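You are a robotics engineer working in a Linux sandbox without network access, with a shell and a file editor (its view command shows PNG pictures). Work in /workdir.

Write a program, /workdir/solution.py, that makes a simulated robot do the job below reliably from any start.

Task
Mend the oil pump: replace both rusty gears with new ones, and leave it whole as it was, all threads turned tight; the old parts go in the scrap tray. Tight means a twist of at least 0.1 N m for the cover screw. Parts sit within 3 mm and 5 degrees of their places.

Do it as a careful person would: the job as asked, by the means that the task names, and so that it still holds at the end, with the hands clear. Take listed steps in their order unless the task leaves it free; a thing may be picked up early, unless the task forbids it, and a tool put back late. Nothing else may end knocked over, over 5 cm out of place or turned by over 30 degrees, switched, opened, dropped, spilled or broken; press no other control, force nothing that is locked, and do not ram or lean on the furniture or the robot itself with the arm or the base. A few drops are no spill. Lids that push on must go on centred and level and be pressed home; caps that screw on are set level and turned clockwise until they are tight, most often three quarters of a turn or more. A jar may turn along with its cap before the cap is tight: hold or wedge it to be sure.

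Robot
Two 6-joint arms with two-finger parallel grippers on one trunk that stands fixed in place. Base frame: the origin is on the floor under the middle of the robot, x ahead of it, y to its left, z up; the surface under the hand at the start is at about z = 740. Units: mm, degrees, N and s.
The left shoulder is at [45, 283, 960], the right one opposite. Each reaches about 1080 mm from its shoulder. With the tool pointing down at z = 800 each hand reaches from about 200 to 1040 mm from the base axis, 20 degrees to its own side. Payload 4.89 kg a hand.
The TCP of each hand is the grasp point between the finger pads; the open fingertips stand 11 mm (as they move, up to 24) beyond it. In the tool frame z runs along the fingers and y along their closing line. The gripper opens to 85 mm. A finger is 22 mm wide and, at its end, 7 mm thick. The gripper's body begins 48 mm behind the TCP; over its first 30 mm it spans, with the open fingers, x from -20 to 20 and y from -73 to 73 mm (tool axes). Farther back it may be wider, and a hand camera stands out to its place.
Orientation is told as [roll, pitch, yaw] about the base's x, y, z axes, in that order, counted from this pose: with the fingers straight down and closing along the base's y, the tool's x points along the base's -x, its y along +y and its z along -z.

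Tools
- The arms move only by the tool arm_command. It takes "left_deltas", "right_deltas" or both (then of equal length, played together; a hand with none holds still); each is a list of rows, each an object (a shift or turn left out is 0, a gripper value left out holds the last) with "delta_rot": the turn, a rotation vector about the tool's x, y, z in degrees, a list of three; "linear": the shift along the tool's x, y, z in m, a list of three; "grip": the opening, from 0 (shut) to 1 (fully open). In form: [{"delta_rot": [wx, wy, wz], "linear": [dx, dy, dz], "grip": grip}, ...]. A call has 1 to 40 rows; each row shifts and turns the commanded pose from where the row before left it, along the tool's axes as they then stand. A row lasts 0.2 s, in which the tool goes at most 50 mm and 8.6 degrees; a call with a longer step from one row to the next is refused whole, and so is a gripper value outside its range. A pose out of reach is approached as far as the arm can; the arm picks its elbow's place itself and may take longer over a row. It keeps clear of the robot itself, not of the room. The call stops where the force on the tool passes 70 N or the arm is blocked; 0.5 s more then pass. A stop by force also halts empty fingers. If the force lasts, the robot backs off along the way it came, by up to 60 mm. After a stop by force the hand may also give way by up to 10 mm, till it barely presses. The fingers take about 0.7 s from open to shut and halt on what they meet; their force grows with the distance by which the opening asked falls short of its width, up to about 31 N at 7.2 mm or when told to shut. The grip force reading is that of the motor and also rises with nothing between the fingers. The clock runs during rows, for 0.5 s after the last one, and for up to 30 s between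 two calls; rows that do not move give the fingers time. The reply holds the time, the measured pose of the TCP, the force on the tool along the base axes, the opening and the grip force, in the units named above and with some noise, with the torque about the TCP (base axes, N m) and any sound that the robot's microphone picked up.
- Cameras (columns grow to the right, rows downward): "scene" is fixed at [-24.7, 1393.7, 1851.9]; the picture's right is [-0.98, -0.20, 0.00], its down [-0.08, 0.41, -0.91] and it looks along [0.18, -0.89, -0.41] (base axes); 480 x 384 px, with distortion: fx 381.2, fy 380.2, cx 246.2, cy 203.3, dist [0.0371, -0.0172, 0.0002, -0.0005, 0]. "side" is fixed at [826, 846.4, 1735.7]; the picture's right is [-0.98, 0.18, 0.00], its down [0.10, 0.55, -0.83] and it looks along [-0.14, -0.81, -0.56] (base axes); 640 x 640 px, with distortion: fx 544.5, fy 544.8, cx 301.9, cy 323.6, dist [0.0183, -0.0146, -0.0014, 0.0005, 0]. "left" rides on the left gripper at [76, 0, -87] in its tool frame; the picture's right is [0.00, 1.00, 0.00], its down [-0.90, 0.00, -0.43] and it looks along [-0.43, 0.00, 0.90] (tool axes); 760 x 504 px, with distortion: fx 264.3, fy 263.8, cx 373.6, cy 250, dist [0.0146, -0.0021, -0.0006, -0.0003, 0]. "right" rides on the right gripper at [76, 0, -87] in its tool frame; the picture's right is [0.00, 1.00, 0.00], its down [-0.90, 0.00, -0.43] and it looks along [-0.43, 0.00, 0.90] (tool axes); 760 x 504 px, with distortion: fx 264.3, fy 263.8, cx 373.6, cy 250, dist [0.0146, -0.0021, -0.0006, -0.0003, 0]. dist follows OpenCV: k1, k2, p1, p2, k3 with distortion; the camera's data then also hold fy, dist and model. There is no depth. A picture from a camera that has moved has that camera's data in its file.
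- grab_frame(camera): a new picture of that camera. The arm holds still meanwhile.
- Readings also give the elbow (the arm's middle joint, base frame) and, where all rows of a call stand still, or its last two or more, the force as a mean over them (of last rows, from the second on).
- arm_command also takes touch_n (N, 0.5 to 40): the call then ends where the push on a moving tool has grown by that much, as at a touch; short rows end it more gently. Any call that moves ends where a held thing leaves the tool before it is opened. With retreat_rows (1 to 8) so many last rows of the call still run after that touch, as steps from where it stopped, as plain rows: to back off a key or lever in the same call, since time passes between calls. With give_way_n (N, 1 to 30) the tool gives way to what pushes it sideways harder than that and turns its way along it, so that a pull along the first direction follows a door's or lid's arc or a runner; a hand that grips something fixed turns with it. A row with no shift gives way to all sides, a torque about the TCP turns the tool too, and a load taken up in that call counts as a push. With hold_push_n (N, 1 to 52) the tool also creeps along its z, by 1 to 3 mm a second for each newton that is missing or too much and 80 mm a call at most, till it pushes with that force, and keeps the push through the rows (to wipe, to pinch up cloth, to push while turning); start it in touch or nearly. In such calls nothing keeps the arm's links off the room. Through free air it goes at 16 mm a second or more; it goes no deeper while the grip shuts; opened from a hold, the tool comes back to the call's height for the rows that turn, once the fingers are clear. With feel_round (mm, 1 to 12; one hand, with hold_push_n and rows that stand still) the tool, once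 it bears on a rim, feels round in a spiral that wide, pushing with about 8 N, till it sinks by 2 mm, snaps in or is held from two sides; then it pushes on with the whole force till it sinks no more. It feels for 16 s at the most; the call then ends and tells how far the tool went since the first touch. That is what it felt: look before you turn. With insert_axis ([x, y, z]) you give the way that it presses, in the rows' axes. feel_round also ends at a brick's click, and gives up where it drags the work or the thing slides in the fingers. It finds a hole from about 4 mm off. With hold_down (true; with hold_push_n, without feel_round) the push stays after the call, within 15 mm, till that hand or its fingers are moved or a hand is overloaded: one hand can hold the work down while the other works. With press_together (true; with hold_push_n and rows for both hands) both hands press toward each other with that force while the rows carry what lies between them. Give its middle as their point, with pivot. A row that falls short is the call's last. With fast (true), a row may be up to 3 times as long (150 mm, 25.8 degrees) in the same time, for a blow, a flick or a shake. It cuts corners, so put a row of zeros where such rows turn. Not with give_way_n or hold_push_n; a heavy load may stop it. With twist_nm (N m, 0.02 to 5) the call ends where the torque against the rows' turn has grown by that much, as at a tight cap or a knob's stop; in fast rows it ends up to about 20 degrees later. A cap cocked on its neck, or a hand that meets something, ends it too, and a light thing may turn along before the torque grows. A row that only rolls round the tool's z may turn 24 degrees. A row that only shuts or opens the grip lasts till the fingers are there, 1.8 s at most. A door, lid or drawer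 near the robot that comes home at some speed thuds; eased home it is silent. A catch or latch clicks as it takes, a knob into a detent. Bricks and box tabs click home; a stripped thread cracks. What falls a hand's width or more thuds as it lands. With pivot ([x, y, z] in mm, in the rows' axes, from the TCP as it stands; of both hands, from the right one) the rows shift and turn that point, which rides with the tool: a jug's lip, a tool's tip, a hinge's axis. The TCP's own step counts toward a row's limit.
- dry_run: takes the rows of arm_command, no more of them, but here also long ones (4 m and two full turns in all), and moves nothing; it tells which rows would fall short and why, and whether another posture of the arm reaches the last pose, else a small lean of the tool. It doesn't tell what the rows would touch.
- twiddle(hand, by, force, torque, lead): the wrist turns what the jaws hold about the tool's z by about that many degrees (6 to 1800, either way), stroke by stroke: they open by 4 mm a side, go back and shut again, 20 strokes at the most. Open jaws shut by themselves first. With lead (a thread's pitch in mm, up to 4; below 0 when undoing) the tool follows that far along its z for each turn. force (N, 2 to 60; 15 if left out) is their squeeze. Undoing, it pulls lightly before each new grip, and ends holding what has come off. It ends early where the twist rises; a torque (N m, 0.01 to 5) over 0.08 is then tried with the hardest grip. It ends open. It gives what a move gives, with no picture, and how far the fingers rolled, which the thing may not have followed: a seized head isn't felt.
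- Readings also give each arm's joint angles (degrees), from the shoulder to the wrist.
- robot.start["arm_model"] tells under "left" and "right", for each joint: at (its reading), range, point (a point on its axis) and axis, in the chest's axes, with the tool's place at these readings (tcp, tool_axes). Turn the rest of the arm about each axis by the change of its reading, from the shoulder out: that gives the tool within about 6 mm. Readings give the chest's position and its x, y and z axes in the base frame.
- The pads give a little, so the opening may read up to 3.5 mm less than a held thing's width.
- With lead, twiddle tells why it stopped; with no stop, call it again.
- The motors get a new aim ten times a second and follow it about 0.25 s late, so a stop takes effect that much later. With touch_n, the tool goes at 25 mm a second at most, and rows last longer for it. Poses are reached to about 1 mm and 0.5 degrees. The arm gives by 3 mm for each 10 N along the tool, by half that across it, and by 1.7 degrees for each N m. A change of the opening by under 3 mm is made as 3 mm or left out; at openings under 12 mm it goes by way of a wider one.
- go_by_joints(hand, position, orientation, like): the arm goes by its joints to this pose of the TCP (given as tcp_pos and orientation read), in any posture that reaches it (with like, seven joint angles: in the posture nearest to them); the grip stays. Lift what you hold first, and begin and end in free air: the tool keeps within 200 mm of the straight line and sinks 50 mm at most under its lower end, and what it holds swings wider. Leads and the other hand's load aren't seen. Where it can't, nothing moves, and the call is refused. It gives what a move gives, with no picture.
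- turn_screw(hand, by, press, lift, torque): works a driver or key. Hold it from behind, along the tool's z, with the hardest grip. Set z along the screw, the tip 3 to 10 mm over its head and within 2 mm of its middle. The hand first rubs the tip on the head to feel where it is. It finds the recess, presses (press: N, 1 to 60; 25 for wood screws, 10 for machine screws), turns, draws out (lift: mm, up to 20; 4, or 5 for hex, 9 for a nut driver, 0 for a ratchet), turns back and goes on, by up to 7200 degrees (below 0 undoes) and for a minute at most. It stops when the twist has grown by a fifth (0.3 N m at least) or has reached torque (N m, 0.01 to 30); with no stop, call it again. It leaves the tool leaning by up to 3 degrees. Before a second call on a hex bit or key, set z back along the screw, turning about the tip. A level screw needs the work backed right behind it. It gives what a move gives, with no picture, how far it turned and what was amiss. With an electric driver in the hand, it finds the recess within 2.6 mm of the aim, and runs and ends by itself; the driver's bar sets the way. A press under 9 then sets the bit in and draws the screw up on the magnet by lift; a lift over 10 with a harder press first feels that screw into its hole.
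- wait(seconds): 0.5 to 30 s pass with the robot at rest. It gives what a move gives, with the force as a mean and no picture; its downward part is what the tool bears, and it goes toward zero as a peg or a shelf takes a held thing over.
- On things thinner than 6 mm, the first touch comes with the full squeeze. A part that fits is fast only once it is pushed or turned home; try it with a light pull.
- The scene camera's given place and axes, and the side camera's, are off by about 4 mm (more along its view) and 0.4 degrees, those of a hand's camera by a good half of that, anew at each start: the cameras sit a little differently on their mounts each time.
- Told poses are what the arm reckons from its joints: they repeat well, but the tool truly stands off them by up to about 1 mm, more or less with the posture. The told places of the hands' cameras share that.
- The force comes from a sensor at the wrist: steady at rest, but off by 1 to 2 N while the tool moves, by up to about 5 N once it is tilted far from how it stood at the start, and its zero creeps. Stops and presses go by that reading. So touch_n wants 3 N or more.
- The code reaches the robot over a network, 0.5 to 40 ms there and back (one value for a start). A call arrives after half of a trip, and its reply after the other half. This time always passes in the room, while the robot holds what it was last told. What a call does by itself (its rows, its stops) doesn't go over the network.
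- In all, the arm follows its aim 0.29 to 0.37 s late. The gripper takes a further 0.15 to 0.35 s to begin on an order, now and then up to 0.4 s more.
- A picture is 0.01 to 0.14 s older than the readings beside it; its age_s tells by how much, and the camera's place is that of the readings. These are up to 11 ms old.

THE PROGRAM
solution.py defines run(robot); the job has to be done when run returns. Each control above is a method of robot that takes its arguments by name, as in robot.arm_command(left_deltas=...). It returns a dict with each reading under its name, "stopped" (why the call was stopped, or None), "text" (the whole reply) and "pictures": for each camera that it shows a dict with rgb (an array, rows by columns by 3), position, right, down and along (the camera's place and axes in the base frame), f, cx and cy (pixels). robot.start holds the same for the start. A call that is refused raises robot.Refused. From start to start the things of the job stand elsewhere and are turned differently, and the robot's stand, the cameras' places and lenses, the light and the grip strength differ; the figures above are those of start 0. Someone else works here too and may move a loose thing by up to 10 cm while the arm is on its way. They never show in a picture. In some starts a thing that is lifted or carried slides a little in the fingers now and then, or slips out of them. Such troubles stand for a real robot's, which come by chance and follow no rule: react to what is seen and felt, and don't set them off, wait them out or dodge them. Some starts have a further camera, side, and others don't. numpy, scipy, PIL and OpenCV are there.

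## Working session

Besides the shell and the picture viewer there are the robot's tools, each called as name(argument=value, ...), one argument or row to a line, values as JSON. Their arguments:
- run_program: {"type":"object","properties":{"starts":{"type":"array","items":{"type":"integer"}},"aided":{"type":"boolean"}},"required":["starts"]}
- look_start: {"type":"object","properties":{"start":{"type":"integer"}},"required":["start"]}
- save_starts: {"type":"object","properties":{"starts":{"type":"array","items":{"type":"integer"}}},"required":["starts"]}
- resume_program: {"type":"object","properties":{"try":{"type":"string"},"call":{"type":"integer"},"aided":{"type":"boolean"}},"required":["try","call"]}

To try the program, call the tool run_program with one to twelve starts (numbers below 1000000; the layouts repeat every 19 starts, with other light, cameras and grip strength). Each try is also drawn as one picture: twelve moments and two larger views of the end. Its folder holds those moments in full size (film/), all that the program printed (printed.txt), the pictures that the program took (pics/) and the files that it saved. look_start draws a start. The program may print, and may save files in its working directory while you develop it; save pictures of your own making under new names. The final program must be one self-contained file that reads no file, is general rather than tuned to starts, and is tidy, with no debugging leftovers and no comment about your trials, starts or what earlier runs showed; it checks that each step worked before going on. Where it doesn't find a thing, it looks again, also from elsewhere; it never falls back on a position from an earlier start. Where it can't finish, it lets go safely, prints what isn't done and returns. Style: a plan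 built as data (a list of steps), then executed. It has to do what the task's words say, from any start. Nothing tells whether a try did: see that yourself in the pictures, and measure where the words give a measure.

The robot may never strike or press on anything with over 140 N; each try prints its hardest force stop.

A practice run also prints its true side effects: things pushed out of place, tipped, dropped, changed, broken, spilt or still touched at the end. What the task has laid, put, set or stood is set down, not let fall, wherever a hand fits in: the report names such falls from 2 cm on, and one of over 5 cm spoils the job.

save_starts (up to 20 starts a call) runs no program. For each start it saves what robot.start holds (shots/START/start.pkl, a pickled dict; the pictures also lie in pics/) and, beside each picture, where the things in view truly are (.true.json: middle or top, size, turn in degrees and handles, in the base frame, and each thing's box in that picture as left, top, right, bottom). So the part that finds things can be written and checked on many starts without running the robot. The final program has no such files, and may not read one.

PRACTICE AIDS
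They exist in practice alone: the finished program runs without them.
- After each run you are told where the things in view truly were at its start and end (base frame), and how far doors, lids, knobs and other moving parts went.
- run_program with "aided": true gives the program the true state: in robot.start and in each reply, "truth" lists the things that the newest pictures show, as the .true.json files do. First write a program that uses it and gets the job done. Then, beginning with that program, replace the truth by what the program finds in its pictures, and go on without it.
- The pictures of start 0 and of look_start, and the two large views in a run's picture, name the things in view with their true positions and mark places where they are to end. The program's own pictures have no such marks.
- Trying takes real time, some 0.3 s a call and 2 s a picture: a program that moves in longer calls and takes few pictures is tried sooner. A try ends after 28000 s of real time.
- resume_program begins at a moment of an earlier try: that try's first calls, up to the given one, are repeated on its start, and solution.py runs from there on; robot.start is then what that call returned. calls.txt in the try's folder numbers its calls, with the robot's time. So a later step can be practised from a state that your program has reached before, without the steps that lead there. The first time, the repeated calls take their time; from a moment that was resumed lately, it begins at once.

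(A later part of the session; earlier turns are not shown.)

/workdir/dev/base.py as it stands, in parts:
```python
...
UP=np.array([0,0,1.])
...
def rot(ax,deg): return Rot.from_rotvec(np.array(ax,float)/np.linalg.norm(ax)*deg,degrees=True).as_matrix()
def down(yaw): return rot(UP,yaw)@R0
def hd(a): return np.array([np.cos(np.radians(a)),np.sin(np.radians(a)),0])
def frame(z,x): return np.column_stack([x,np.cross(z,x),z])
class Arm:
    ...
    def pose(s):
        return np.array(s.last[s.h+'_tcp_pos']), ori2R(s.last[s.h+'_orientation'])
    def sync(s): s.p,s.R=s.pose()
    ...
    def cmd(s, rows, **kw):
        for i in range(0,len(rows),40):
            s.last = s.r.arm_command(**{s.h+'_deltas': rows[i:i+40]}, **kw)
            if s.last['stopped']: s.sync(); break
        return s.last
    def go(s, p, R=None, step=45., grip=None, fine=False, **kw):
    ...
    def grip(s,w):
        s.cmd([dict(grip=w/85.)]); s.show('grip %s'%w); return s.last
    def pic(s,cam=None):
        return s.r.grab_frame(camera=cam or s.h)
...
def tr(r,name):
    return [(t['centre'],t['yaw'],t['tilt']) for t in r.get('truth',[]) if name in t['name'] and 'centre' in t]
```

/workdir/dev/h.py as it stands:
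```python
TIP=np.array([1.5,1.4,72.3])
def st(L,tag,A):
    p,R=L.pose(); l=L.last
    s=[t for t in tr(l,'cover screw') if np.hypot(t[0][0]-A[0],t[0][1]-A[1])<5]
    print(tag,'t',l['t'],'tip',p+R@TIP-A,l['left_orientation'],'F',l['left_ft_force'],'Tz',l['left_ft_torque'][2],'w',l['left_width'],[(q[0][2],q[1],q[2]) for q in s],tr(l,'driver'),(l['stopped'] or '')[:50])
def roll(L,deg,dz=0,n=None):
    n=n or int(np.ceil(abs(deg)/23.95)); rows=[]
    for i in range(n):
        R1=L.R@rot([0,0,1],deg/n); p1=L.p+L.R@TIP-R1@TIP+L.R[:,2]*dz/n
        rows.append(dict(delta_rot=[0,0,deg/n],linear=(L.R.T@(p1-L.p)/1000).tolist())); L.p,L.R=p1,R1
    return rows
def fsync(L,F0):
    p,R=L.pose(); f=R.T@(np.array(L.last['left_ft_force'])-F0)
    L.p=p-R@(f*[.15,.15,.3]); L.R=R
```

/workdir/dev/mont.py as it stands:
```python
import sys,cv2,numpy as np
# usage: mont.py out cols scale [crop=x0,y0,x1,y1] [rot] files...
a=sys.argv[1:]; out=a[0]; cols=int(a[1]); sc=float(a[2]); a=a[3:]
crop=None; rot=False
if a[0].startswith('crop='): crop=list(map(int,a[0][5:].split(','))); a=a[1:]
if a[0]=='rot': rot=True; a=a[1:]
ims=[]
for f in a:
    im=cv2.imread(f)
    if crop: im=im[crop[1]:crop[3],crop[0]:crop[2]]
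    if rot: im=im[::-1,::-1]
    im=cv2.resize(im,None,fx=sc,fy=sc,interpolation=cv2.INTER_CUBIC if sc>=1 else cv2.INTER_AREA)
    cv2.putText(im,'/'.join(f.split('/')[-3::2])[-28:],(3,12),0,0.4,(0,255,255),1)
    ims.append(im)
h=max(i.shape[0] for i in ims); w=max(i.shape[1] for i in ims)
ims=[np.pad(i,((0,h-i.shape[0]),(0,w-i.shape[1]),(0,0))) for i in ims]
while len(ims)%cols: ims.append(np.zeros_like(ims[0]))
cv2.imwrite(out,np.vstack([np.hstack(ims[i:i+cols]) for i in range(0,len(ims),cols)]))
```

View /tmp/m.png

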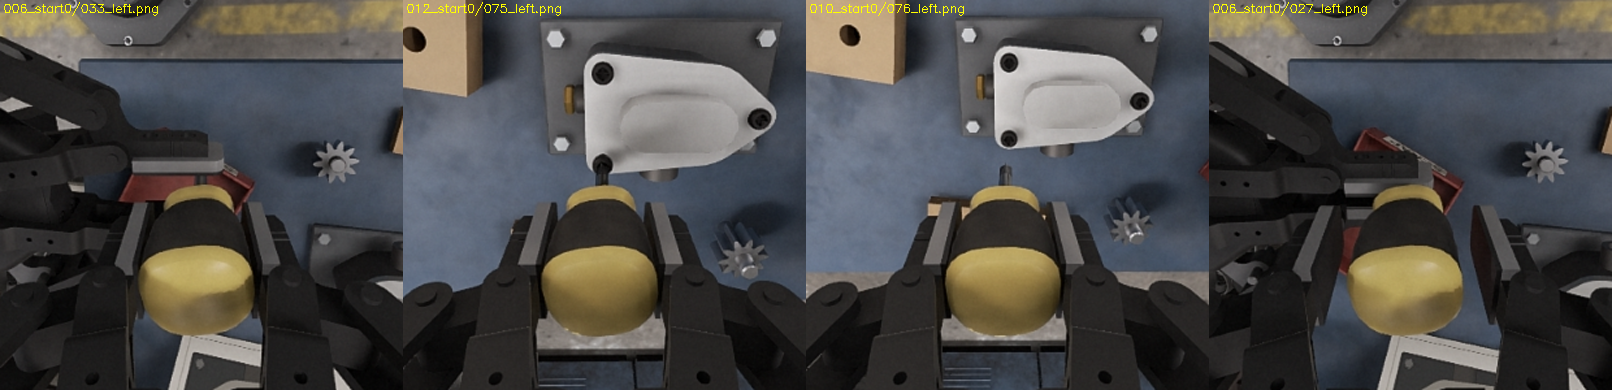

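```bash
cd /workdir && cat dev/h.py > dev/e13.py && cat >> dev/e13.py <<'EOF'
def run(robot):
    L=Arm(robot,'left'); Rr=Arm(robot,'right'); t0=time.time()
    L.pic()
    for n,A in enumerate([np.array([840.0,44.4,810]),np.array([767.35,4.3,810])]):
        R=down(-135)
        L.sync(); L.go(L.p+[0,0,25]); L.cmd(roll(L,270)); L.sync(); L.go(A+[0,0,28]-R@TIP,R)
        L.go(A+[0,0,4]-R@TIP,R,fine=True)
        F0=np.array(L.last['left_ft_force'])
        z=-2.3
        for k in range(9):
            rows=[]
            if k:
                fsync(L,F0)
                rows+=L.rows(A+[0,0,z+6]-L.R@TIP,L.R)+[{}]
                rows+=roll(L,273)
                R1=down(-135)@rot([0,0,1],3)
                rows+=L.rows(A+[0,0,z+1]-R1@TIP,R1)
            rows+=L.rows(A+[0,0,z-2.0]-L.R@TIP,L.R,step=5)
            rows+=roll(L,-273 if k else -270,-0.75)
            L.cmd(rows,twist_nm=0.15); st(L,'s%d'%k,A)
            if L.last['stopped']: return
            p,R=L.pose(); z=(p+R@TIP-A)[2]
    L.sync(); L.go(L.p+[0,0,40]); L.pic()
    L.cmd(roll(L,180)); L.sync()
    pump=np.array([796,33,0.]); ex,ey=hd(-135),hd(-45)
    Tt=rot([0,1,0],20); a,b,d=Tt@ey,Tt@-ex,Tt@-UP
    S=pump+130*ex-110*ey+[0,0,980]
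    G=S+49*d-13*b
    L.go(L.p+[0,0,40])
    L.go(S+2*d,frame(d,-a),fine=True)
    Rr.go(G,frame(b,d),step=30,fine=True); Rr.pic(); Rr.grip(0); Rr.pic(); L.grip(50); L.pic()
    L.go(L.p-45*d); Rr.go(G-150*b-100*a); Rr.pic()
    L.go(pump+[0,0,900],down(45),fine=True); L.pic()
    print(time.time()-t0)
EOF
cat dev/base.py dev/e13.py > solution.py
```

```text
(no output)
```

resume_program(
  try="011_start0",
  call=54,
  aided=true,
)

```text
start 0: the program ran to its end; ended at 245 s after 46 calls; force stops 0; side effects: pump driver is still touched; picture: runs/014_start0/film.png
truly, at the start (base frame, mm): new gear middle [673.0, 69.0, 768.0], turned 162.0 degrees; new gear middle [1073.0, 183.0, 768.0], turned 25.0 degrees; pump cover middle [796.0, 33.0, 810.0], turned -135.0 degrees; cover screw middle [808.0, 77.0, 800.0], turned -135.0 degrees; cover screw middle [841.0, 45.0, 800.0], turned -135.0 degrees; cover screw middle [768.0, 4.0, 800.0], turned -135.0 degrees; scrap tray top [618.0, -88.0, 744.0], turned -163.0 degrees; scrap tray middle [618.0, -88.0, 755.0], turned -163.0 degrees; screw block middle [739.0, 163.0, 747.0], turned -142.0 degrees; leaflet middle [943.0, -101.0, 873.0], turned -137.0 degrees
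truly, at the end (base frame, mm): new gear middle [673.0, 69.0, 768.0], turned 162.0 degrees; new gear middle [1073.0, 183.0, 768.0], turned 25.0 degrees; pump cover middle [796.0, 33.0, 810.0], turned -135.0 degrees; cover screw middle [808.0, 77.0, 806.0], turned -127.0 degrees; cover screw middle [840.0, 45.0, 806.0], turned 93.0 degrees; cover screw middle [768.0, 4.0, 804.0], turned 41.0 degrees; scrap tray top [618.0, -88.0, 744.0], turned -163.0 degrees; stubby screwdriver middle [450.0, -14.0, 1016.0], turned 166.0 degrees; leaflet middle [943.0, -101.0, 873.0], turned -137.0 degrees; screw block middle [739.0, 163.0, 747.0], turned -142.0 degrees; gear block middle [950.0, 130.0, 755.0], turned -144.0 degrees; scrap tray middle [618.0, -88.0, 755.0], turned -163.0 degrees
.0, 0.4] T [-0.17, -0.17, 0.01] w 33.5 30.8 
s0 t 178.2 tip [-1.12 -0.76 -2.5 ] [0.2, -0.3, 135.2] F [-4.2, 0.0, 1.2] Tz -0.02 w 33.5 [(801.0, 132.0, 0)] [([770.0, 2.0, 856.0], -52.0, 83)] 
s1 t 184.5 tip [-1.21 -0.79 -2.08] [0.2, 0.4, 134.9] F [-3.8, -2.6, 3.6] Tz -0.01 w 33.5 [(801.0, -49.0, 0)] [([770.0, 2.0, 856.0], -52.0, 82)] 
s2 t 190.8 tip [-1.43 -0.3  -1.61] [0.0, -0.5, 134.7] F [-4.3, -1.2, 2.7] Tz 0.0 w 33.5 [(802.0, 133.0, 0)] [([770.0, 2.0, 857.0], -51.0, 83)] 
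s3 t 197.1 tip [-1.27 -0.32 -1.19] [0.2, 0.1, 134.9] F [-6.4, -0.1, 4.5] Tz -0.01 w 33.5 [(802.0, -45.0, 0)] [([770.0, 3.0, 857.0], -53.0, 82)] 
s4 t 203.4 tip [-1.45 -0.06 -0.8 ] [0.1, -0.2, 134.9] F [-6.5, -0.7, 5.7] Tz -0.02 w 33.5 [(803.0, 131.0, 0)] [([770.0, 2.0, 858.0], -54.0, 82)] 
s5 t 209.9 tip [-0.11 -0.44  0.7 ] [-0.1, 0.2, 135.1] F [-6.9, 0.2, 6.7] Tz -0.01 w 33.5 [(803.0, -144.0, 0)] [([771.0, 2.0, 860.0], -56.0, 82)] 
s6 t 216.2 tip [-0.31 -0.18 -0.21] [-0.3, 0.0, 134.9] F [-4.4, -0.9, 1.0] Tz 0.0 w 33.5 [(803.0, -46.0, 0)] [([771.0, 2.0, 858.0], -54.0, 83)] 
s7 t 222.5 tip [-0.55 -0.34  0.2 ] [0.1, 0.0, 135.4] F [-4.5, 0.5, 3.4] Tz -0.02 w 33.5 [(804.0, 134.0, 0)] [([771.0, 2.0, 859.0], -56.0, 83)] 
s8 t 228.9 tip [-0.46 -0.41  0.81] [-0.1, 0.5, 134.7] F [-3.6, -1.9, 4.1] Tz 0.0 w 33.5 [(804.0, 40.0, 0)] [([770.0, 2.0, 860.0], -54.0, 82)] 
l go [766.3   6.3 923.1] | t 229.8 [767.3, 6.9, 920.6] [-0.6, 0.5, 134.9] F [-0.5, -0.2, 0.1] T [0.02, -0.07, -0.01] w 33.5 30.4 
l go [767.9   3.  961.3] | t 232.9 [767.7, 2.9, 960.3] [0.3, -0.5, -45.3] F [-0.5, 0.3, -0.3] T [-0.06, -0.09, 0.0] w 33.5 31.1 
l go [625.6  18.9 978.1] | t 234.4 [625.6, 18.7, 978.2] [-14.3, 13.9, -46.5] F [0.1, -0.5, -0.7] T [0.04, 0.01, -0.04] w 33.5 30.6 
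r go [600.9   9.7 937.1] | t 235.9 [600.7, 9.6, 937.0] [45.7, -70.2, -0.7] F [0.7, -0.2, 2.0] T [-0.22, 0.2, 0.09] w 24.8 0.0 
r grip 0 | t 237.2 [600.5, 9.9, 937.1] [45.6, -70.2, -0.5] F [-0.4, 1.3, 2.8] T [-0.22, 0.17, 0.18] w 5.8 29.6 
l grip 50 | t 238.5 [626.0, 17.7, 978.2] [-14.0, 14.2, -46.4] F [0.6, 0.0, -0.8] T [-0.03, 0.1, -0.01] w 50.4 0.0 
l go [ 641.    18.9 1020.4] | t 239.4 [640.4, 18.0, 1019.9] [-14.2, 14.1, -46.4] F [-0.1, -0.6, -1.2] T [0.05, 0.03, -0.05] w 50.4 0.1 
r go [434.8 -25.7 997.6] | t 241.1 [434.8, -26.0, 996.7] [45.7, -70.1, -0.6] F [2.1, -0.3, 1.4] T [-0.22, 0.27, 0.22] w 5.8 29.8 
l go [796.  33. 900.] | t 244.9 [795.6, 33.6, 900.6] [-0.2, 0.0, 44.7] F [-0.9, 0.3, 0.6] T [-0.07, -0.14, 0.0] w 50.4 0.1 
228.5289385318756
```

```bash
cd /workdir && head -22 runs/014_start0/printed.txt | cut -c1-200; ls runs/014_start0/pics; python3 dev/mont.py /tmp/m.png 2 1 $(ls runs/014_start0/pics/*.png | tail -6)
```

```text
l go [807.   79.  910.4] | t 108.1 [807.2, 79.0, 907.3] [0.4, 0.0, 135.2] F [-1.0, 0.0, 0.0] T [-0.03, -0.14, 0.0] w 34.9 30.8 
l go [837.9  44.3 910.3] | t 112.2 [838.3, 44.0, 909.9] [0.2, 0.1, -134.9] F [-1.1, 1.1, 0.4] T [-0.19, -0.16, 0.0] w 33.8 30.6 
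l go [837.9  44.3 886.3] | t 114.0 [838.5, 44.3, 886.5] [0.2, 0.1, -134.9] F [-0.3, 0.4, 0.0] T [-0.09, -0.04, 0.02] w 33.8 30.1 
s0 t 117.5 tip [-0.48 -0.75 -2.1 ] [0.2, -0.2, 135.2] F [-1.0, -0.5, 2.9] Tz -0.01 w 33.8 [(801.0, 134.0, 0)] [([844.0, 42.0, 856.0], -52.0, 83)] 
s1 t 123.8 tip [-0.55 -0.8  -1.49] [0.2, 0.3, 134.7] F [-3.6, -1.5, 4.8] Tz -0.01 w 33.8 [(801.0, 43.0, 0)] [([843.0, 43.0, 857.0], -52.0, 83)] 
s2 t 130.3 tip [-0.75 -0.06 -0.7 ] [-0.1, 0.0, 134.8] F [-1.9, -2.2, 3.0] Tz -0.01 w 33.8 [(802.0, -47.0, 0)] [([843.0, 43.0, 857.0], -51.0, 83)] 
s3 t 136.6 tip [-0.74  0.11 -0.01] [-0.2, -0.2, 134.8] F [-3.0, 0.7, 5.7] Tz -0.02 w 33.8 [(803.0, -136.0, 0)] [([843.0, 43.0, 858.0], -51.0, 83)] 
s4 t 142.9 tip [-0.52 -0.61  0.61] [0.2, 0.2, 135.2] F [-4.0, -1.3, 3.8] Tz -0.02 w 33.5 [(804.0, 132.0, 0)] [([843.0, 43.0, 859.0], -53.0, 83)] 
s5 t 149.1 tip [-0.71 -0.53  1.51] [0.2, 0.0, 134.9] F [-2.5, -1.8, 5.2] Tz -0.02 w 33.5 [(804.0, 44.0, 0)] [([843.0, 43.0, 860.0], -53.0, 83)] 
s6 t 155.4 tip [-0.74 -0.48  2.19] [-0.2, -0.1, 134.9] F [-4.5, -2.0, 6.1] Tz -0.02 w 33.5 [(805.0, -46.0, 0)] [([843.0, 42.0, 860.0], -50.0, 83)] 
s7 t 161.7 tip [-0.51 -0.31  3.01] [0.3, 0.1, 135.0] F [-3.6, -1.6, 3.8] Tz -0.02 w 33.5 [(806.0, -135.0, 0)] [([843.0, 43.0, 861.0], -54.0, 83)] 
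s8 t 168.0 tip [-0.51 -0.18  2.79] [-0.1, -0.2, 135.2] F [-3.4, -1.5, 3.9] Tz 0.0 w 33.5 [(806.0, 139.0, 0)] [([843.0, 43.0, 861.0], -49.0, 83)] 
l go [839.5  46.  910.1] | t 168.8 [839.2, 47.1, 907.3] [-0.5, -0.3, 135.5] F [0.1, 0.1, -1.0] T [-0.03, 0.0, -0.01] w 33.5 30.4 
l go [765.3   4.2 910.3] | t 173.0 [765.8, 4.0, 911.4] [-0.2, 0.1, -134.7] F [0.0, 1.0, -0.2] T [-0.16, 0.01, 0.01] w 33.5 30.8 
l go [765.3   4.2 886.3] | t 174.8 [765.5, 3.9, 886.7] [-0.3, 0.0, -135.2] F [-1.0, 1.0, 0.4] T [-0.17, -0.17, 0.01] w 33.5 30.8 
s0 t 178.2 tip [-1.12 -0.76 -2.5 ] [0.2, -0.3, 135.2] F [-4.2, 0.0, 1.2] Tz -0.02 w 33.5 [(801.0, 132.0, 0)] [([770.0, 2.0, 856.0], -52.0, 83)] 
s1 t 184.5 tip [-1.21 -0.79 -2.08] [0.2, 0.4, 134.9] F [-3.8, -2.6, 3.6] Tz -0.01 w 33.5 [(801.0, -49.0, 0)] [([770.0, 2.0, 856.0], -52.0, 82)] 
s2 t 190.8 tip [-1.43 -0.3  -1.61] [0.0, -0.5, 134.7] F [-4.3, -1.2, 2.7] Tz 0.0 w 33.5 [(802.0, 133.0, 0)] [([770.0, 2.0, 857.0], -51.0, 83)] 
s3 t 197.1 tip [-1.27 -0.32 -1.19] [0.2, 0.1, 134.9] F [-6.4, -0.1, 4.5] Tz -0.01 w 33.5 [(802.0, -45.0, 0)] [([770.0, 3.0, 857.0], -53.0, 82)] 
s4 t 203.4 tip [-1.45 -0.06 -0.8 ] [0.1, -0.2, 134.9] F [-6.5, -0.7, 5.7] Tz -0.02 w 33.5 [(803.0, 131.0, 0)] [([770.0, 2.0, 858.0], -54.0, 82)] 
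s5 t 209.9 tip [-0.11 -0.44  0.7 ] [-0.1, 0.2, 135.1] F [-6.9, 0.2, 6.7] Tz -0.01 w 33.5 [(803.0, -144.0, 0)] [([771.0, 2.0, 860.0], -56.0, 82)] 
s6 t 216.2 tip [-0.31 -0.18 -0.21] [-0.3, 0.0, 134.9] F [-4.4, -0.9, 1.0] Tz 0.0 w 33.5 [(803.0, -46.0, 0)] [([771.0, 2.0, 858.0], -54.0, 83)] 
076_left.json
076_left.png
116_left.json
116_left.png
122_right.json
122_right.png
124_right.json
124_right.png
126_left.json
126_left.png
129_right.json
129_right.png
132_left.json
132_left.png
```

View /tmp/m.png

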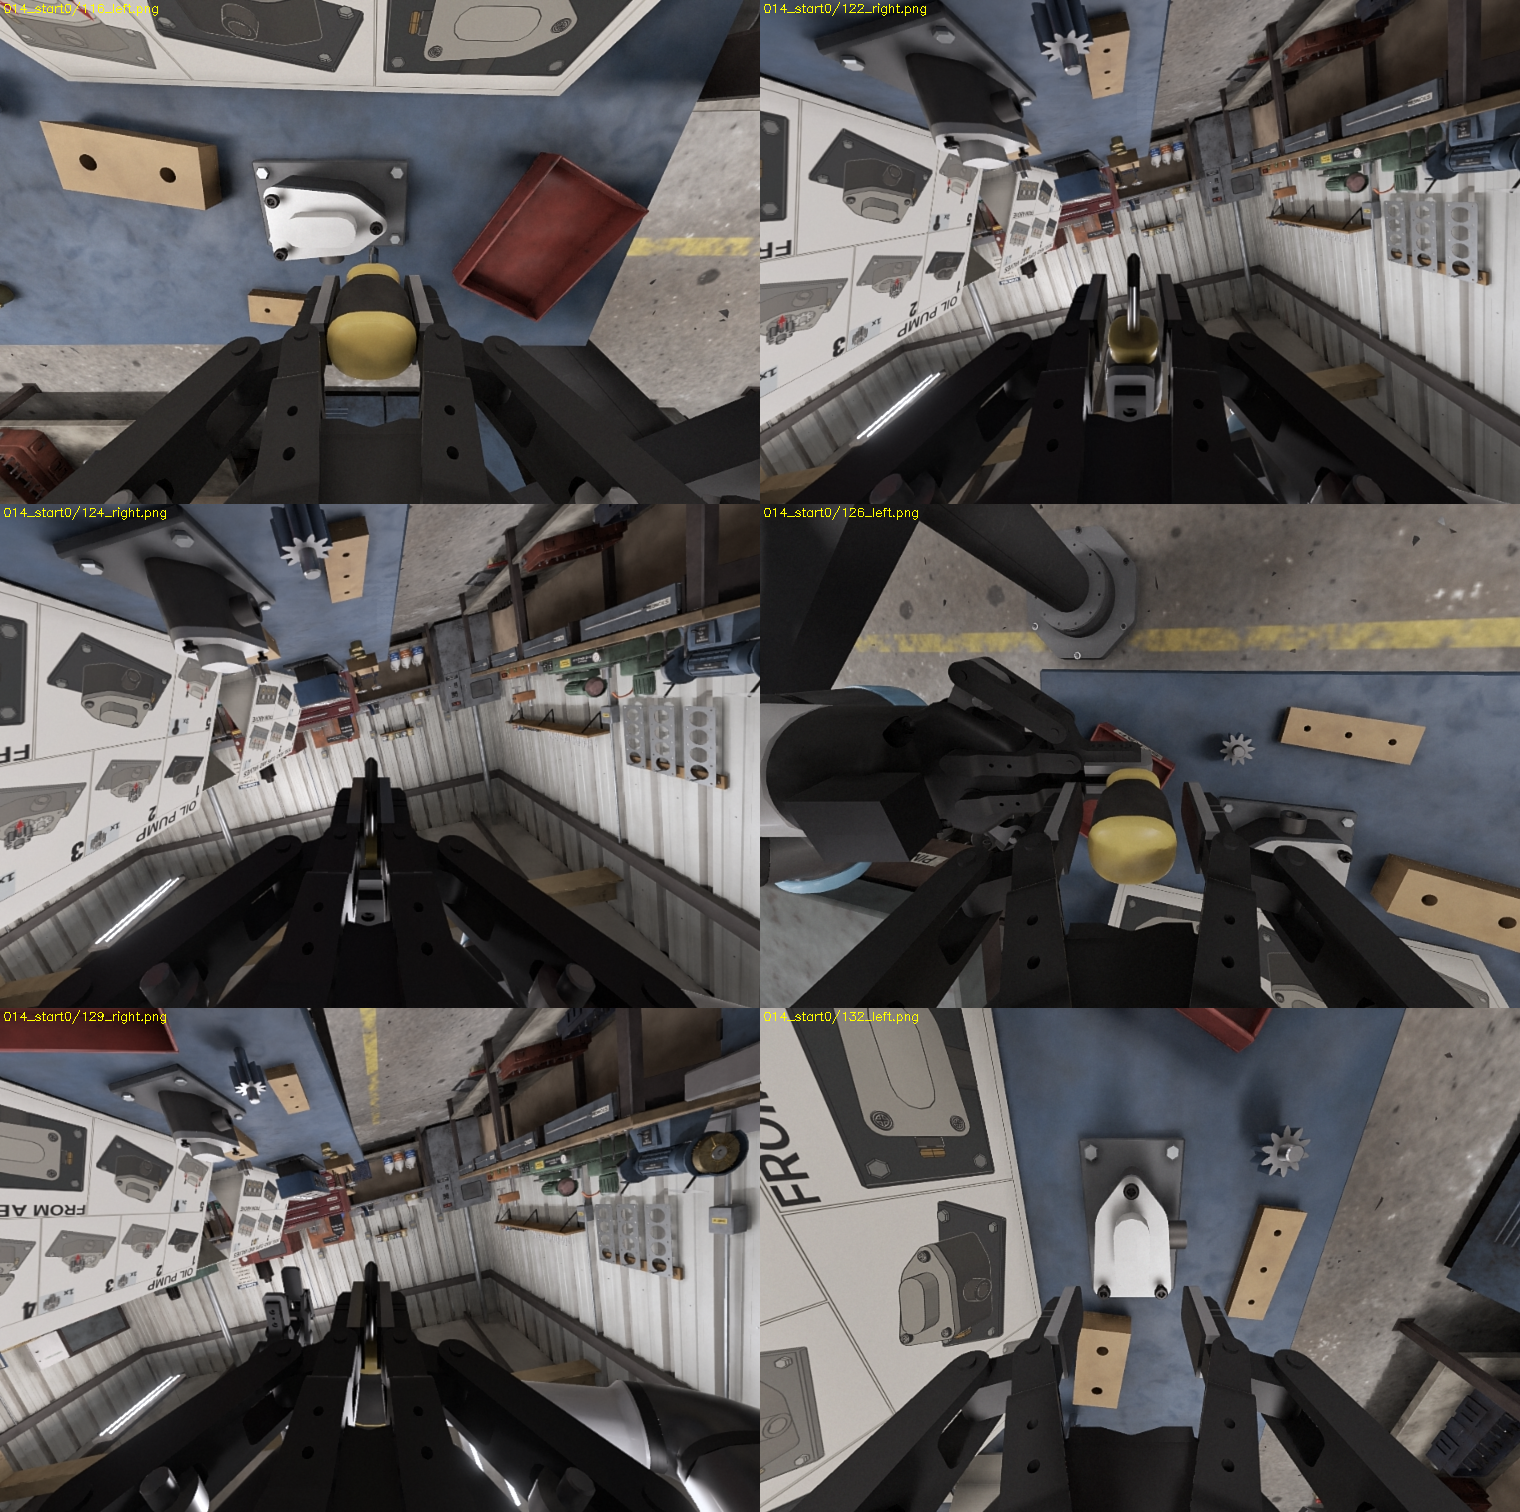

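```bash
cd /workdir && grep -n "228.9\|222.5\|229.8" runs/014_start0/calls.txt; cat dev/h.py > dev/e14.py && cat >> dev/e14.py <<'EOF'
def run(robot):
    global TIP
    L=Arm(robot,'left'); Rr=Arm(robot,'right'); t0=time.time()
    L.pic()
    A=np.array([767.35,4.3,810]); A0=A.copy(); F0=np.array([-1,1,.4])
    x=np.array([*A[:2],*TIP[:2]]); P=np.eye(4)*1.0
    def upd(tag):
        nonlocal x,P
        p,R=L.pose(); F=np.array(L.last['left_ft_force'])-F0
        y=(p+R[:,2]*TIP[2]+0.1*F)[:2]; H=np.hstack([np.eye(2),-R[:2,:2]])
        P=P+np.eye(4)*0.1**2
        K=P@H.T@np.linalg.inv(H@P@H.T+np.eye(2)*0.4**2); inn=y-H@x; x=x+K@inn; P=P-K@H@P
        st(L,tag,A0); print('      inn',inn,'x',x)
        A[:2]=x[:2]; TIP[:2]=x[2:]
        return (p+R@TIP-A)[2]
    z=upd('init')
    for k in range(4):
        fsync(L,F0)
        rows=L.rows(A+[0,0,z+6]-L.R@TIP,L.R)+[{}]
        rows+=roll(L,273)
        R1=down(-135)@rot([0,0,1],3)
        rows+=L.rows(A+[0,0,z+1]-R1@TIP,R1)
        rows+=L.rows(A+[0,0,z-2.2]-L.R@TIP,L.R,step=5)
        rows+=roll(L,-47,-0.13)
        L.cmd(rows,twist_nm=0.15); z=upd('a%d'%k)
        if L.last['stopped']: return
        fsync(L,F0)
        rows=L.rows(A+[0,0,z-2.2]-(L.R@rot([0,0,1],-8))@TIP,L.R@rot([0,0,1],-8))+roll(L,-218,-.62)
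        L.cmd(rows,twist_nm=0.15); z=upd('b%d'%k)
        if L.last['stopped']: return
    L.sync(); L.go(L.p+[0,0,40]); L.pic()
    L.cmd(roll(L,180)); L.sync()
    pump=np.array([796,33,0.]); ex,ey=hd(-135),hd(-45)
    Tt=rot([0,1,0],20); a,b,d=Tt@ey,Tt@-ex,Tt@-UP
    S=pump+130*ex-110*ey+[0,0,980]
    G=S+49*d-13*b
    L.go(L.p+[0,0,40])
    L.go(S+2*d,frame(d,-a),fine=True)
    Rr.go(G,frame(b,d),step=30,fine=True); Rr.grip(0); L.grip(50)
    L.go(L.p-45*d); Rr.go(G-150*b-100*a)
    c=np.array([795.7,32.6,0])-2*ex
    L.go(c+[0,0,870],down(45),fine=True); L.pic()
    L.go(c+[0,0,831],step=20,fine=True); L.grip(0); L.pic()
    for z in (834,838,842,848,860,880):
        L.go(c+[0,0,z],touch_n=15); print(tr(L.last,'cover'))
        if L.last['stopped']: return
    L.pic(); L.pic('side'); L.pic('right')
    spot=pump-216*ex-113*ey
    L.go(spot+[0,0,880]); L.go(spot+[0,0,790]); print(tr(L.pic(),'cover'))
    L.go(spot+[0,0,765],touch_n=5); print(tr(L.pic(),'cover')); L.grip(50); print(tr(L.pic(),'cover'))
    L.go(L.p+[0,0,110]); L.pic()
    L.go(c-40*ex+[0,0,850]); print(L.pic()['truth'])
    L.go(c-70*ex+[0,0,850]); L.pic()
    print(time.time()-t0)
EOF
cat dev/base.py dev/e14.py > solution.py
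```

```text
82:82 222.5 s arm_command
83:83 228.9 s arm_command
84:84 229.8 s arm_command
85:85 229.8 s grab_frame
```

resume_program(
  try="014_start0",
  call=83,
  aided=true,
)

```text
start 0: the program ran to its end; ended at 297 s after 50 calls; force stops 0; side effects: pump driver is still touched; picture: runs/015_start0/film.png
truly, at the start (base frame, mm): new gear middle [673.0, 69.0, 768.0], turned 162.0 degrees; new gear middle [1073.0, 183.0, 768.0], turned 25.0 degrees; pump cover middle [796.0, 33.0, 810.0], turned -135.0 degrees; cover screw middle [808.0, 77.0, 800.0], turned -135.0 degrees; cover screw middle [841.0, 45.0, 800.0], turned -135.0 degrees; cover screw middle [768.0, 4.0, 800.0], turned -135.0 degrees; scrap tray top [618.0, -88.0, 744.0], turned -163.0 degrees; scrap tray middle [618.0, -88.0, 755.0], turned -163.0 degrees; screw block middle [739.0, 163.0, 747.0], turned -142.0 degrees; leaflet middle [943.0, -101.0, 873.0], turned -137.0 degrees
truly, at the end (base frame, mm): new gear middle [673.0, 69.0, 768.0], turned 162.0 degrees; new gear middle [1073.0, 183.0, 768.0], turned 25.0 degrees; pump cover middle [867.0, 265.0, 752.0], turned -135.0 degrees; cover screw middle [879.0, 309.0, 750.0], turned -127.0 degrees; cover screw middle [839.0, 236.0, 750.0], turned -134.0 degrees; rusty gear middle [810.0, 46.0, 784.0], turned -135.0 degrees; rusty gear middle [788.0, 25.0, 784.0], turned -117.0 degrees; scrap tray top [618.0, -88.0, 744.0], turned -163.0 degrees; stubby screwdriver middle [450.0, -14.0, 1018.0], turned 167.0 degrees; gear block middle [950.0, 130.0, 755.0], turned -144.0 degrees; screw block middle [739.0, 163.0, 747.0], turned -142.0 degrees; leaflet middle [943.0, -101.0, 873.0], turned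 -137.0 degrees; scrap tray middle [618.0, -88.0, 755.0], turned -163.0 degrees; precombustion cup middle [1011.0, 404.0, 749.0], turned -75.0 degrees; precombustion cup middle [1065.0, 443.0, 749.0], turned -155.0 degrees
), ([879.0, 309.0, 750.0], -127.0, 0), ([912.0, 277.0, 750.0], 69.0, 0), ([839.0, 236.0, 750.0], -134.0, 0)]
l go [868.1 265.8 882.5] | t 292.7 [868.1, 265.7, 883.0] [0.2, -0.3, 45.2] F [-0.4, -0.2, -0.8] T [-0.01, -0.05, -0.02] w 49.7 0.1 
l go [825.4  62.3 850. ] | t 295.3 [825.0, 63.1, 850.7] [0.2, -0.3, 45.2] F [-0.1, 0.3, -0.8] T [-0.07, -0.02, 0.02] w 49.7 0.0 
[{'name': 'new gear', 'centre': [673.0, 69.0, 768.0], 'size': [36.0, 34.0, 56.0], 'yaw': 162.0, 'tilt': 0, 'foot_top_z': [740.0, 796.0]}, {'name': 'new gear', 'centre': [1073.0, 183.0, 768.0], 'size': [36.0, 34.0, 56.0], 'yaw': 25.0, 'tilt': 0, 'foot_top_z': [740.0, 796.0]}, {'name': 'pump cover', 'centre': [867.0, 265.0, 752.0], 'size': [98.0, 64.0, 24.0], 'yaw': -135.0, 'tilt': 0, 'foot_top_z': [740.0, 764.0]}, {'name': 'cover screw', 'centre': [879.0, 309.0, 750.0], 'size': [11.0, 11.0, 20.0], 'yaw': -127.0, 'tilt': 0, 'foot_top_z': [740.0, 760.0]}, {'name': 'cover screw', 'centre': [839.0, 236.0, 750.0], 'size': [11.0, 11.0, 20.0], 'yaw': -134.0, 'tilt': 0, 'foot_top_z': [740.0, 760.0]}, {'name': 'rusty gear', 'centre': [810.0, 46.0, 784.0], 'size': [36.0, 34.0, 56.0], 'yaw': -135.0, 'tilt': 0, 'foot_top_z': [756.0, 812.0]}, {'name': 'rusty gear', 'centre': [788.0, 25.0, 784.0], 'size': [36.0, 34.0, 56.0], 'yaw': -117.0, 'tilt': 0, 'foot_top_z': [756.0, 812.0]}, {'name': 'scrap tray', 'top': [618.0, -88.0, 744.0], 'size': [100.0, 140.0], 'yaw': -163.0}, {'name': 'stubby screwdriver', 'centre': [450.0, -14.0, 1018.0], 'size': [95.0, 36.0, 33.0], 'yaw': 167.0, 'tilt': 72, 'foot_top_z': [964.0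, 1071.0], 'handles': [[460.0, -17.0, 1041.0]]}, {'name': 'screw block', 'centre': [739.0, 163.0, 747.0], 'size': [124.0, 40.0, 14.0], 'yaw': -142.0, 'tilt': 0, 'foot_top_z': [740.0, 754.0]}, {'name': 'gear block', 'centre': [950.0, 130.0, 755.0], 'size': [124.0, 56.0, 30.0], 'yaw': -144.0, 'tilt': 0, 'foot_top_z': [740.0, 770.0]}, {'name': 'leaflet', 'centre': [943.0, -101.0, 873.0], 'size': [420.0, 193.0, 265.0], 'yaw': -137.0, 'tilt': 0, 'foot_top_z': [740.0, 1005.0]}, {'name': 'scrap tray', 'centre': [618.0, -88.0, 755.0], 'size': [110.0, 150.0, 30.0], 'yaw': -163.0, 'tilt': 0, 'foot_top_z': [740.0, 770.0]}, {'name': 'precombustion cup', 'centre': [1011.0, 404.0, 749.0], 'size': [28.0, 32.0, 18.0], 'yaw': -75.0, 'tilt': 0, 'foot_top_z': [740.0, 758.0]}]
l go [846.6  83.5 850. ] | t 297.2 [846.0, 83.3, 850.3] [0.2, -0.3, 45.2] F [-0.6, 0.4, -0.4] T [-0.08, -0.09, -0.01] w 49.7 0.0 
144.69145846366882
```

```bash
cd /workdir && cut -c1-230 runs/015_start0/printed.txt | head -62; ls runs/015_start0/pics/*.png; python3 dev/mont.py /tmp/m.png 2 1 $(ls runs/015_start0/pics/*.png | tail -10 | head -6); python3 dev/mont.py /tmp/m2.png 2 2 crop=190,60,570,330 $(ls runs/015_start0/pics/*.png | tail -4)
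```

```text
init t 228.6 tip [-0.81 -0.5   1.21] [0.2, 0.3, 134.5] F [-3.2, -2.3, 4.0] Tz 0.0 w 33.5 [(805.0, -136.0, 0)] [([770.0, 3.0, 860.0], -54.0, 83)] 
      inn [-1.03 -0.83] x [766.87   3.92   1.56   0.79]
a0 t 232.9 tip [0.32 0.15 0.92] [0.2, 0.4, -90.9] F [-3.2, 0.1, 5.8] Tz 0.01 w 33.5 [(805.0, -93.0, 0)] [([768.0, 8.0, 860.0], 80.0, 83)] 
      inn [0.58 0.44] x [767.06   4.22   1.45   0.45]
b0 t 235.8 tip [-0.08 -0.29  1.8 ] [-0.4, 0.0, 134.8] F [-2.5, -0.4, 5.4] Tz 0.0 w 33.5 [(806.0, 131.0, 0)] [([770.0, 2.0, 861.0], -48.0, 83)] 
      inn [ 0.05 -0.35] x [767.04   4.12   1.36   0.42]
a1 t 240.1 tip [-0.03 -0.23  1.91] [0.3, 0.1, -90.8] F [-1.5, 0.8, 6.5] Tz 0.02 w 33.5 [(806.0, 178.0, 0)] [([768.0, 8.0, 861.0], 79.0, 83)] 
      inn [ 0.22 -0.07] x [767.11   4.12   1.4    0.36]
b1 t 242.9 tip [ 0.21 -0.55  2.11] [-0.4, 0.3, 135.2] F [-0.4, 0.7, 8.3] Tz 0.01 w 33.5 [(806.0, 44.0, 0)] [([770.0, 1.0, 861.0], -48.0, 83)] 
      inn [ 0.51 -0.4 ] x [767.2    4.     1.26   0.42]
a2 t 247.3 tip [-0.36 -0.04  2.1 ] [-0.2, 0.0, -90.8] F [-1.1, -0.2, 4.2] Tz 0.01 w 33.5 [(806.0, 89.0, 0)] [([768.0, 8.0, 861.0], 83.0, 83)] 
      inn [-0.22  0.14] x [767.14   4.02   1.22   0.46]
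b2 t 250.2 tip [-0.13 -0.3   2.  ] [-0.1, 0.0, 135.0] F [-0.5, 1.7, 5.2] Tz 0.02 w 33.5 [(806.0, -45.0, 0)] [([771.0, 2.0, 861.0], -51.0, 83)] 
      inn [0.13 0.06] x [767.17   4.02   1.21   0.49]
a3 t 254.5 tip [-0.07 -0.32  2.1 ] [-0.1, -0.1, -90.9] F [-1.5, -0.1, 6.5] Tz 0.01 w 33.5 [(806.0, 0.0, 0)] [([768.0, 8.0, 861.0], 83.0, 83)] 
      inn [ 0.06 -0.15] x [767.19   3.99   1.25   0.49]
b3 t 257.3 tip [-0.2  -0.41  2.  ] [0.1, 0.0, 135.2] F [0.6, 0.8, 5.0] Tz 0.0 w 33.5 [(806.0, -134.0, 0)] [([771.0, 2.0, 861.0], -52.0, 83)] 
      inn [ 0.12 -0.13] x [767.21   3.96   1.21   0.49]
l go [766.7   5.2 924.3] | t 258.2 [766.3, 5.2, 920.2] [0.3, -0.2, 135.5] F [-0.5, 0.7, 0.4] T [-0.12, -0.07, 0.01] w 33.5 31.2 
l go [767.6   3.1 960.1] | t 261.4 [766.8, 2.6, 960.9] [-0.4, 0.3, -44.7] F [-0.4, 0.0, -0.6] T [-0.01, -0.08, -0.01] w 33.5 31.0 
l go [625.6  18.9 978.1] | t 263.8 [625.3, 18.3, 978.4] [-14.2, 14.2, -46.8] F [-0.2, 0.5, -0.7] T [-0.1, -0.01, 0.01] w 33.5 30.9 
r go [600.9   9.7 937.1] | t 265.9 [600.5, 9.4, 937.5] [44.2, -70.0, 0.5] F [1.1, -0.3, 1.5] T [-0.16, 0.18, 0.15] w 24.8 0.0 
r grip 0 | t 267.2 [600.2, 9.8, 937.6] [44.2, -70.0, 0.6] F [-0.2, 1.7, 2.2] T [-0.24, 0.23, 0.21] w 5.8 29.1 
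l grip 50 | t 268.5 [625.4, 19.1, 978.2] [-14.2, 14.0, -46.8] F [0.0, -0.7, -1.4] T [0.09, 0.05, -0.04] w 50.4 0.0 
l go [ 641.    18.9 1020.4] | t 269.4 [641.1, 18.4, 1020.4] [-14.2, 14.0, -46.7] F [-0.9, 0.1, -1.1] T [-0.05, -0.08, -0.02] w 50.4 0.0 
r go [434.8 -25.7 997.6] | t 271.0 [434.8, -25.6, 997.9] [44.2, -69.9, 0.5] F [1.6, 0.0, 0.3] T [-0.13, 0.17, 0.15] w 5.8 29.2 
l go [797.1  34.  870. ] | t 274.8 [797.4, 34.0, 870.4] [-0.1, 0.0, 44.7] F [-0.7, 0.3, -0.2] T [-0.08, -0.13, 0.03] w 50.4 0.0 
l go [797.1  34.  831. ] | t 276.8 [797.1, 34.0, 830.6] [0.4, -0.3, 45.2] F [0.2, 0.5, 0.2] T [-0.09, 0.02, 0.03] w 50.4 0.0 
l grip 0 | t 278.9 [797.0, 33.9, 830.6] [0.1, -0.2, 45.2] F [-0.3, 0.3, 0.3] T [-0.04, -0.06, 0.03] w 24.8 30.9 
l go [797.1  34.  834. ] | t 279.8 [797.1, 34.0, 833.3] [0.1, -0.1, 45.2] F [-0.7, 0.2, -1.4] T [-0.06, -0.11, 0.01] w 24.8 30.9 
[([796.0, 33.0, 813.0], -135.0, 0), ([808.0, 77.0, 806.0], -127.0, 0), ([840.0, 45.0, 806.0], 69.0, 0), ([768.0, 4.0, 806.0], -134.0, 0)]
l go [797.1  34.  838. ] | t 280.7 [797.0, 34.0, 837.6] [0.1, -0.1, 45.2] F [0.0, 0.2, -1.2] T [-0.06, 0.0, 0.01] w 24.8 31.1 
[([796.0, 33.0, 817.0], -135.0, 0), ([808.0, 77.0, 807.0], -127.0, 0), ([840.0, 45.0, 807.0], 69.0, 0), ([768.0, 4.0, 807.0], -134.0, 0)]
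l go [797.1  34.  842. ] | t 281.6 [797.1, 33.9, 841.4] [0.1, -0.1, 45.2] F [-0.1, 0.2, -2.4] T [-0.07, -0.03, 0.0] w 24.8 31.1 
[([796.0, 33.0, 821.0], -135.0, 0), ([808.0, 77.0, 811.0], -127.0, 0), ([840.0, 44.0, 811.0], 69.0, 0), ([768.0, 4.0, 811.0], -134.0, 0)]
l go [797.1  34.  848. ] | t 282.5 [797.1, 33.8, 847.2] [0.1, -0.1, 45.2] F [-0.2, 0.2, -1.5] T [-0.05, -0.03, 0.0] w 24.8 31.0 
[([796.0, 33.0, 827.0], -135.0, 0), ([808.0, 77.0, 817.0], -127.0, 0), ([841.0, 44.0, 817.0], 69.0, 0), ([768.0, 4.0, 817.0], -134.0, 0)]
l go [797.1  34.  860. ] | t 283.7 [796.7, 33.9, 859.0] [0.1, -0.1, 45.2] F [-0.9, -0.1, -2.5] T [-0.02, -0.13, -0.02] w 24.8 30.9 
[([796.0, 33.0, 839.0], -135.0, 0), ([808.0, 77.0, 828.0], -127.0, 0), ([840.0, 44.0, 829.0], 69.0, 0), ([768.0, 4.0, 829.0], -134.0, 0)]
l go [797.1  34.  880. ] | t 285.1 [796.9, 33.9, 879.3] [0.0, -0.1, 45.2] F [-0.2, -0.4, -2.1] T [0.02, -0.05, 0.01] w 24.8 30.8 
[([796.0, 33.0, 859.0], -135.0, 0), ([808.0, 77.0, 849.0], -127.0, 0), ([840.0, 44.0, 849.0], 69.0, 0), ([768.0, 4.0, 849.0], -134.0, 0)]
l go [868.8 265.6 880. ] | t 287.3 [867.5, 265.5, 880.9] [0.1, -0.5, 45.2] F [-0.4, 0.1, -2.1] T [-0.04, -0.09, 0.02] w 24.8 30.7 
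l go [868.8 265.6 790. ] | t 288.4 [868.3, 265.5, 790.5] [0.1, -0.6, 45.2] F [-0.5, 0.0, -1.4] T [-0.03, -0.07, 0.02] w 24.8 30.9 
[([867.0, 265.0, 770.0], -135.0, 0), ([879.0, 309.0, 760.0], -127.0, 0), ([839.0, 236.0, 760.0], -134.0, 0)]
l go [868.8 265.6 765. ] | t 290.1 [868.1, 265.8, 772.5] [0.1, -0.5, 45.2] F [-0.1, 0.7, -0.9] T [-0.13, -0.04, 0.03] w 24.8 30.6 stopped in row 1 (left hand): the force on the tool changed by as much
[([867.0, 265.0, 752.0], -135.0, 0), ([879.0, 309.0, 750.0], -127.0, 0), ([839.0, 236.0, 750.0], -134.0, 0)]
l grip 50 | t 291.4 [868.2, 265.8, 772.7] [0.1, -0.5, 45.2] F [-0.3, 0.8, 0.8] T [-0.13, -0.06, 0.03] w 49.7 0.0 
[([867.0, 265.0, 752.0], -135.0, 0), ([879.0, 309.0, 750.0], -127.0, 0), ([912.0, 277.0, 750.0], 69.0, 0), ([839.0, 236.0, 750.0], -134.0, 0)]
l go [868.1 265.8 882.5] | t 292.7 [868.1, 265.7, 883.0] [0.2, -0.3, 45.2] F [-0.4, -0.2, -0.8] T [-0.01, -0.05, -0.02] w 49.7 0.1 
l go [825.4  62.3 850. ] | t 295.3 [825.0, 63.1, 850.7] [0.2, -0.3, 45.2] F [-0.1, 0.3, -0.8] T [-0.07, -0.02, 0.02] w 49.7 0.0 
[{'name': 'new gear', 'centre': [673.0, 69.0, 768.0], 'size': [36.0, 34.0, 56.0], 'yaw': 162.0, 'tilt': 0, 'foot_top_z': [740.0, 796.0]}, {'name': 'new gear', 'centre': [1073.0, 183.0, 768.0], 'size': [36.0, 34.0, 56.0], 'yaw': 25
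l go [846.6  83.5 850. ] | t 297.2 [846.0, 83.3, 850.3] [0.2, -0.3, 45.2] F [-0.6, 0.4, -0.4] T [-0.08, -0.09, -0.01] w 49.7 0.0 
144.69145846366882
runs/015_start0/pics/116_left.png
runs/015_start0/pics/128_left.png
runs/015_start0/pics/142_left.png
runs/015_start0/pics/147_left.png
runs/015_start0/pics/154_left.png
runs/015_start0/pics/155_side.png
runs/015_start0/pics/156_right.png
runs/015_start0/pics/159_left.png
runs/015_start0/pics/161_left.png
runs/015_start0/pics/163_left.png
runs/015_start0/pics/165_left.png
runs/015_start0/pics/168_left.png
runs/015_start0/pics/170_left.png
```

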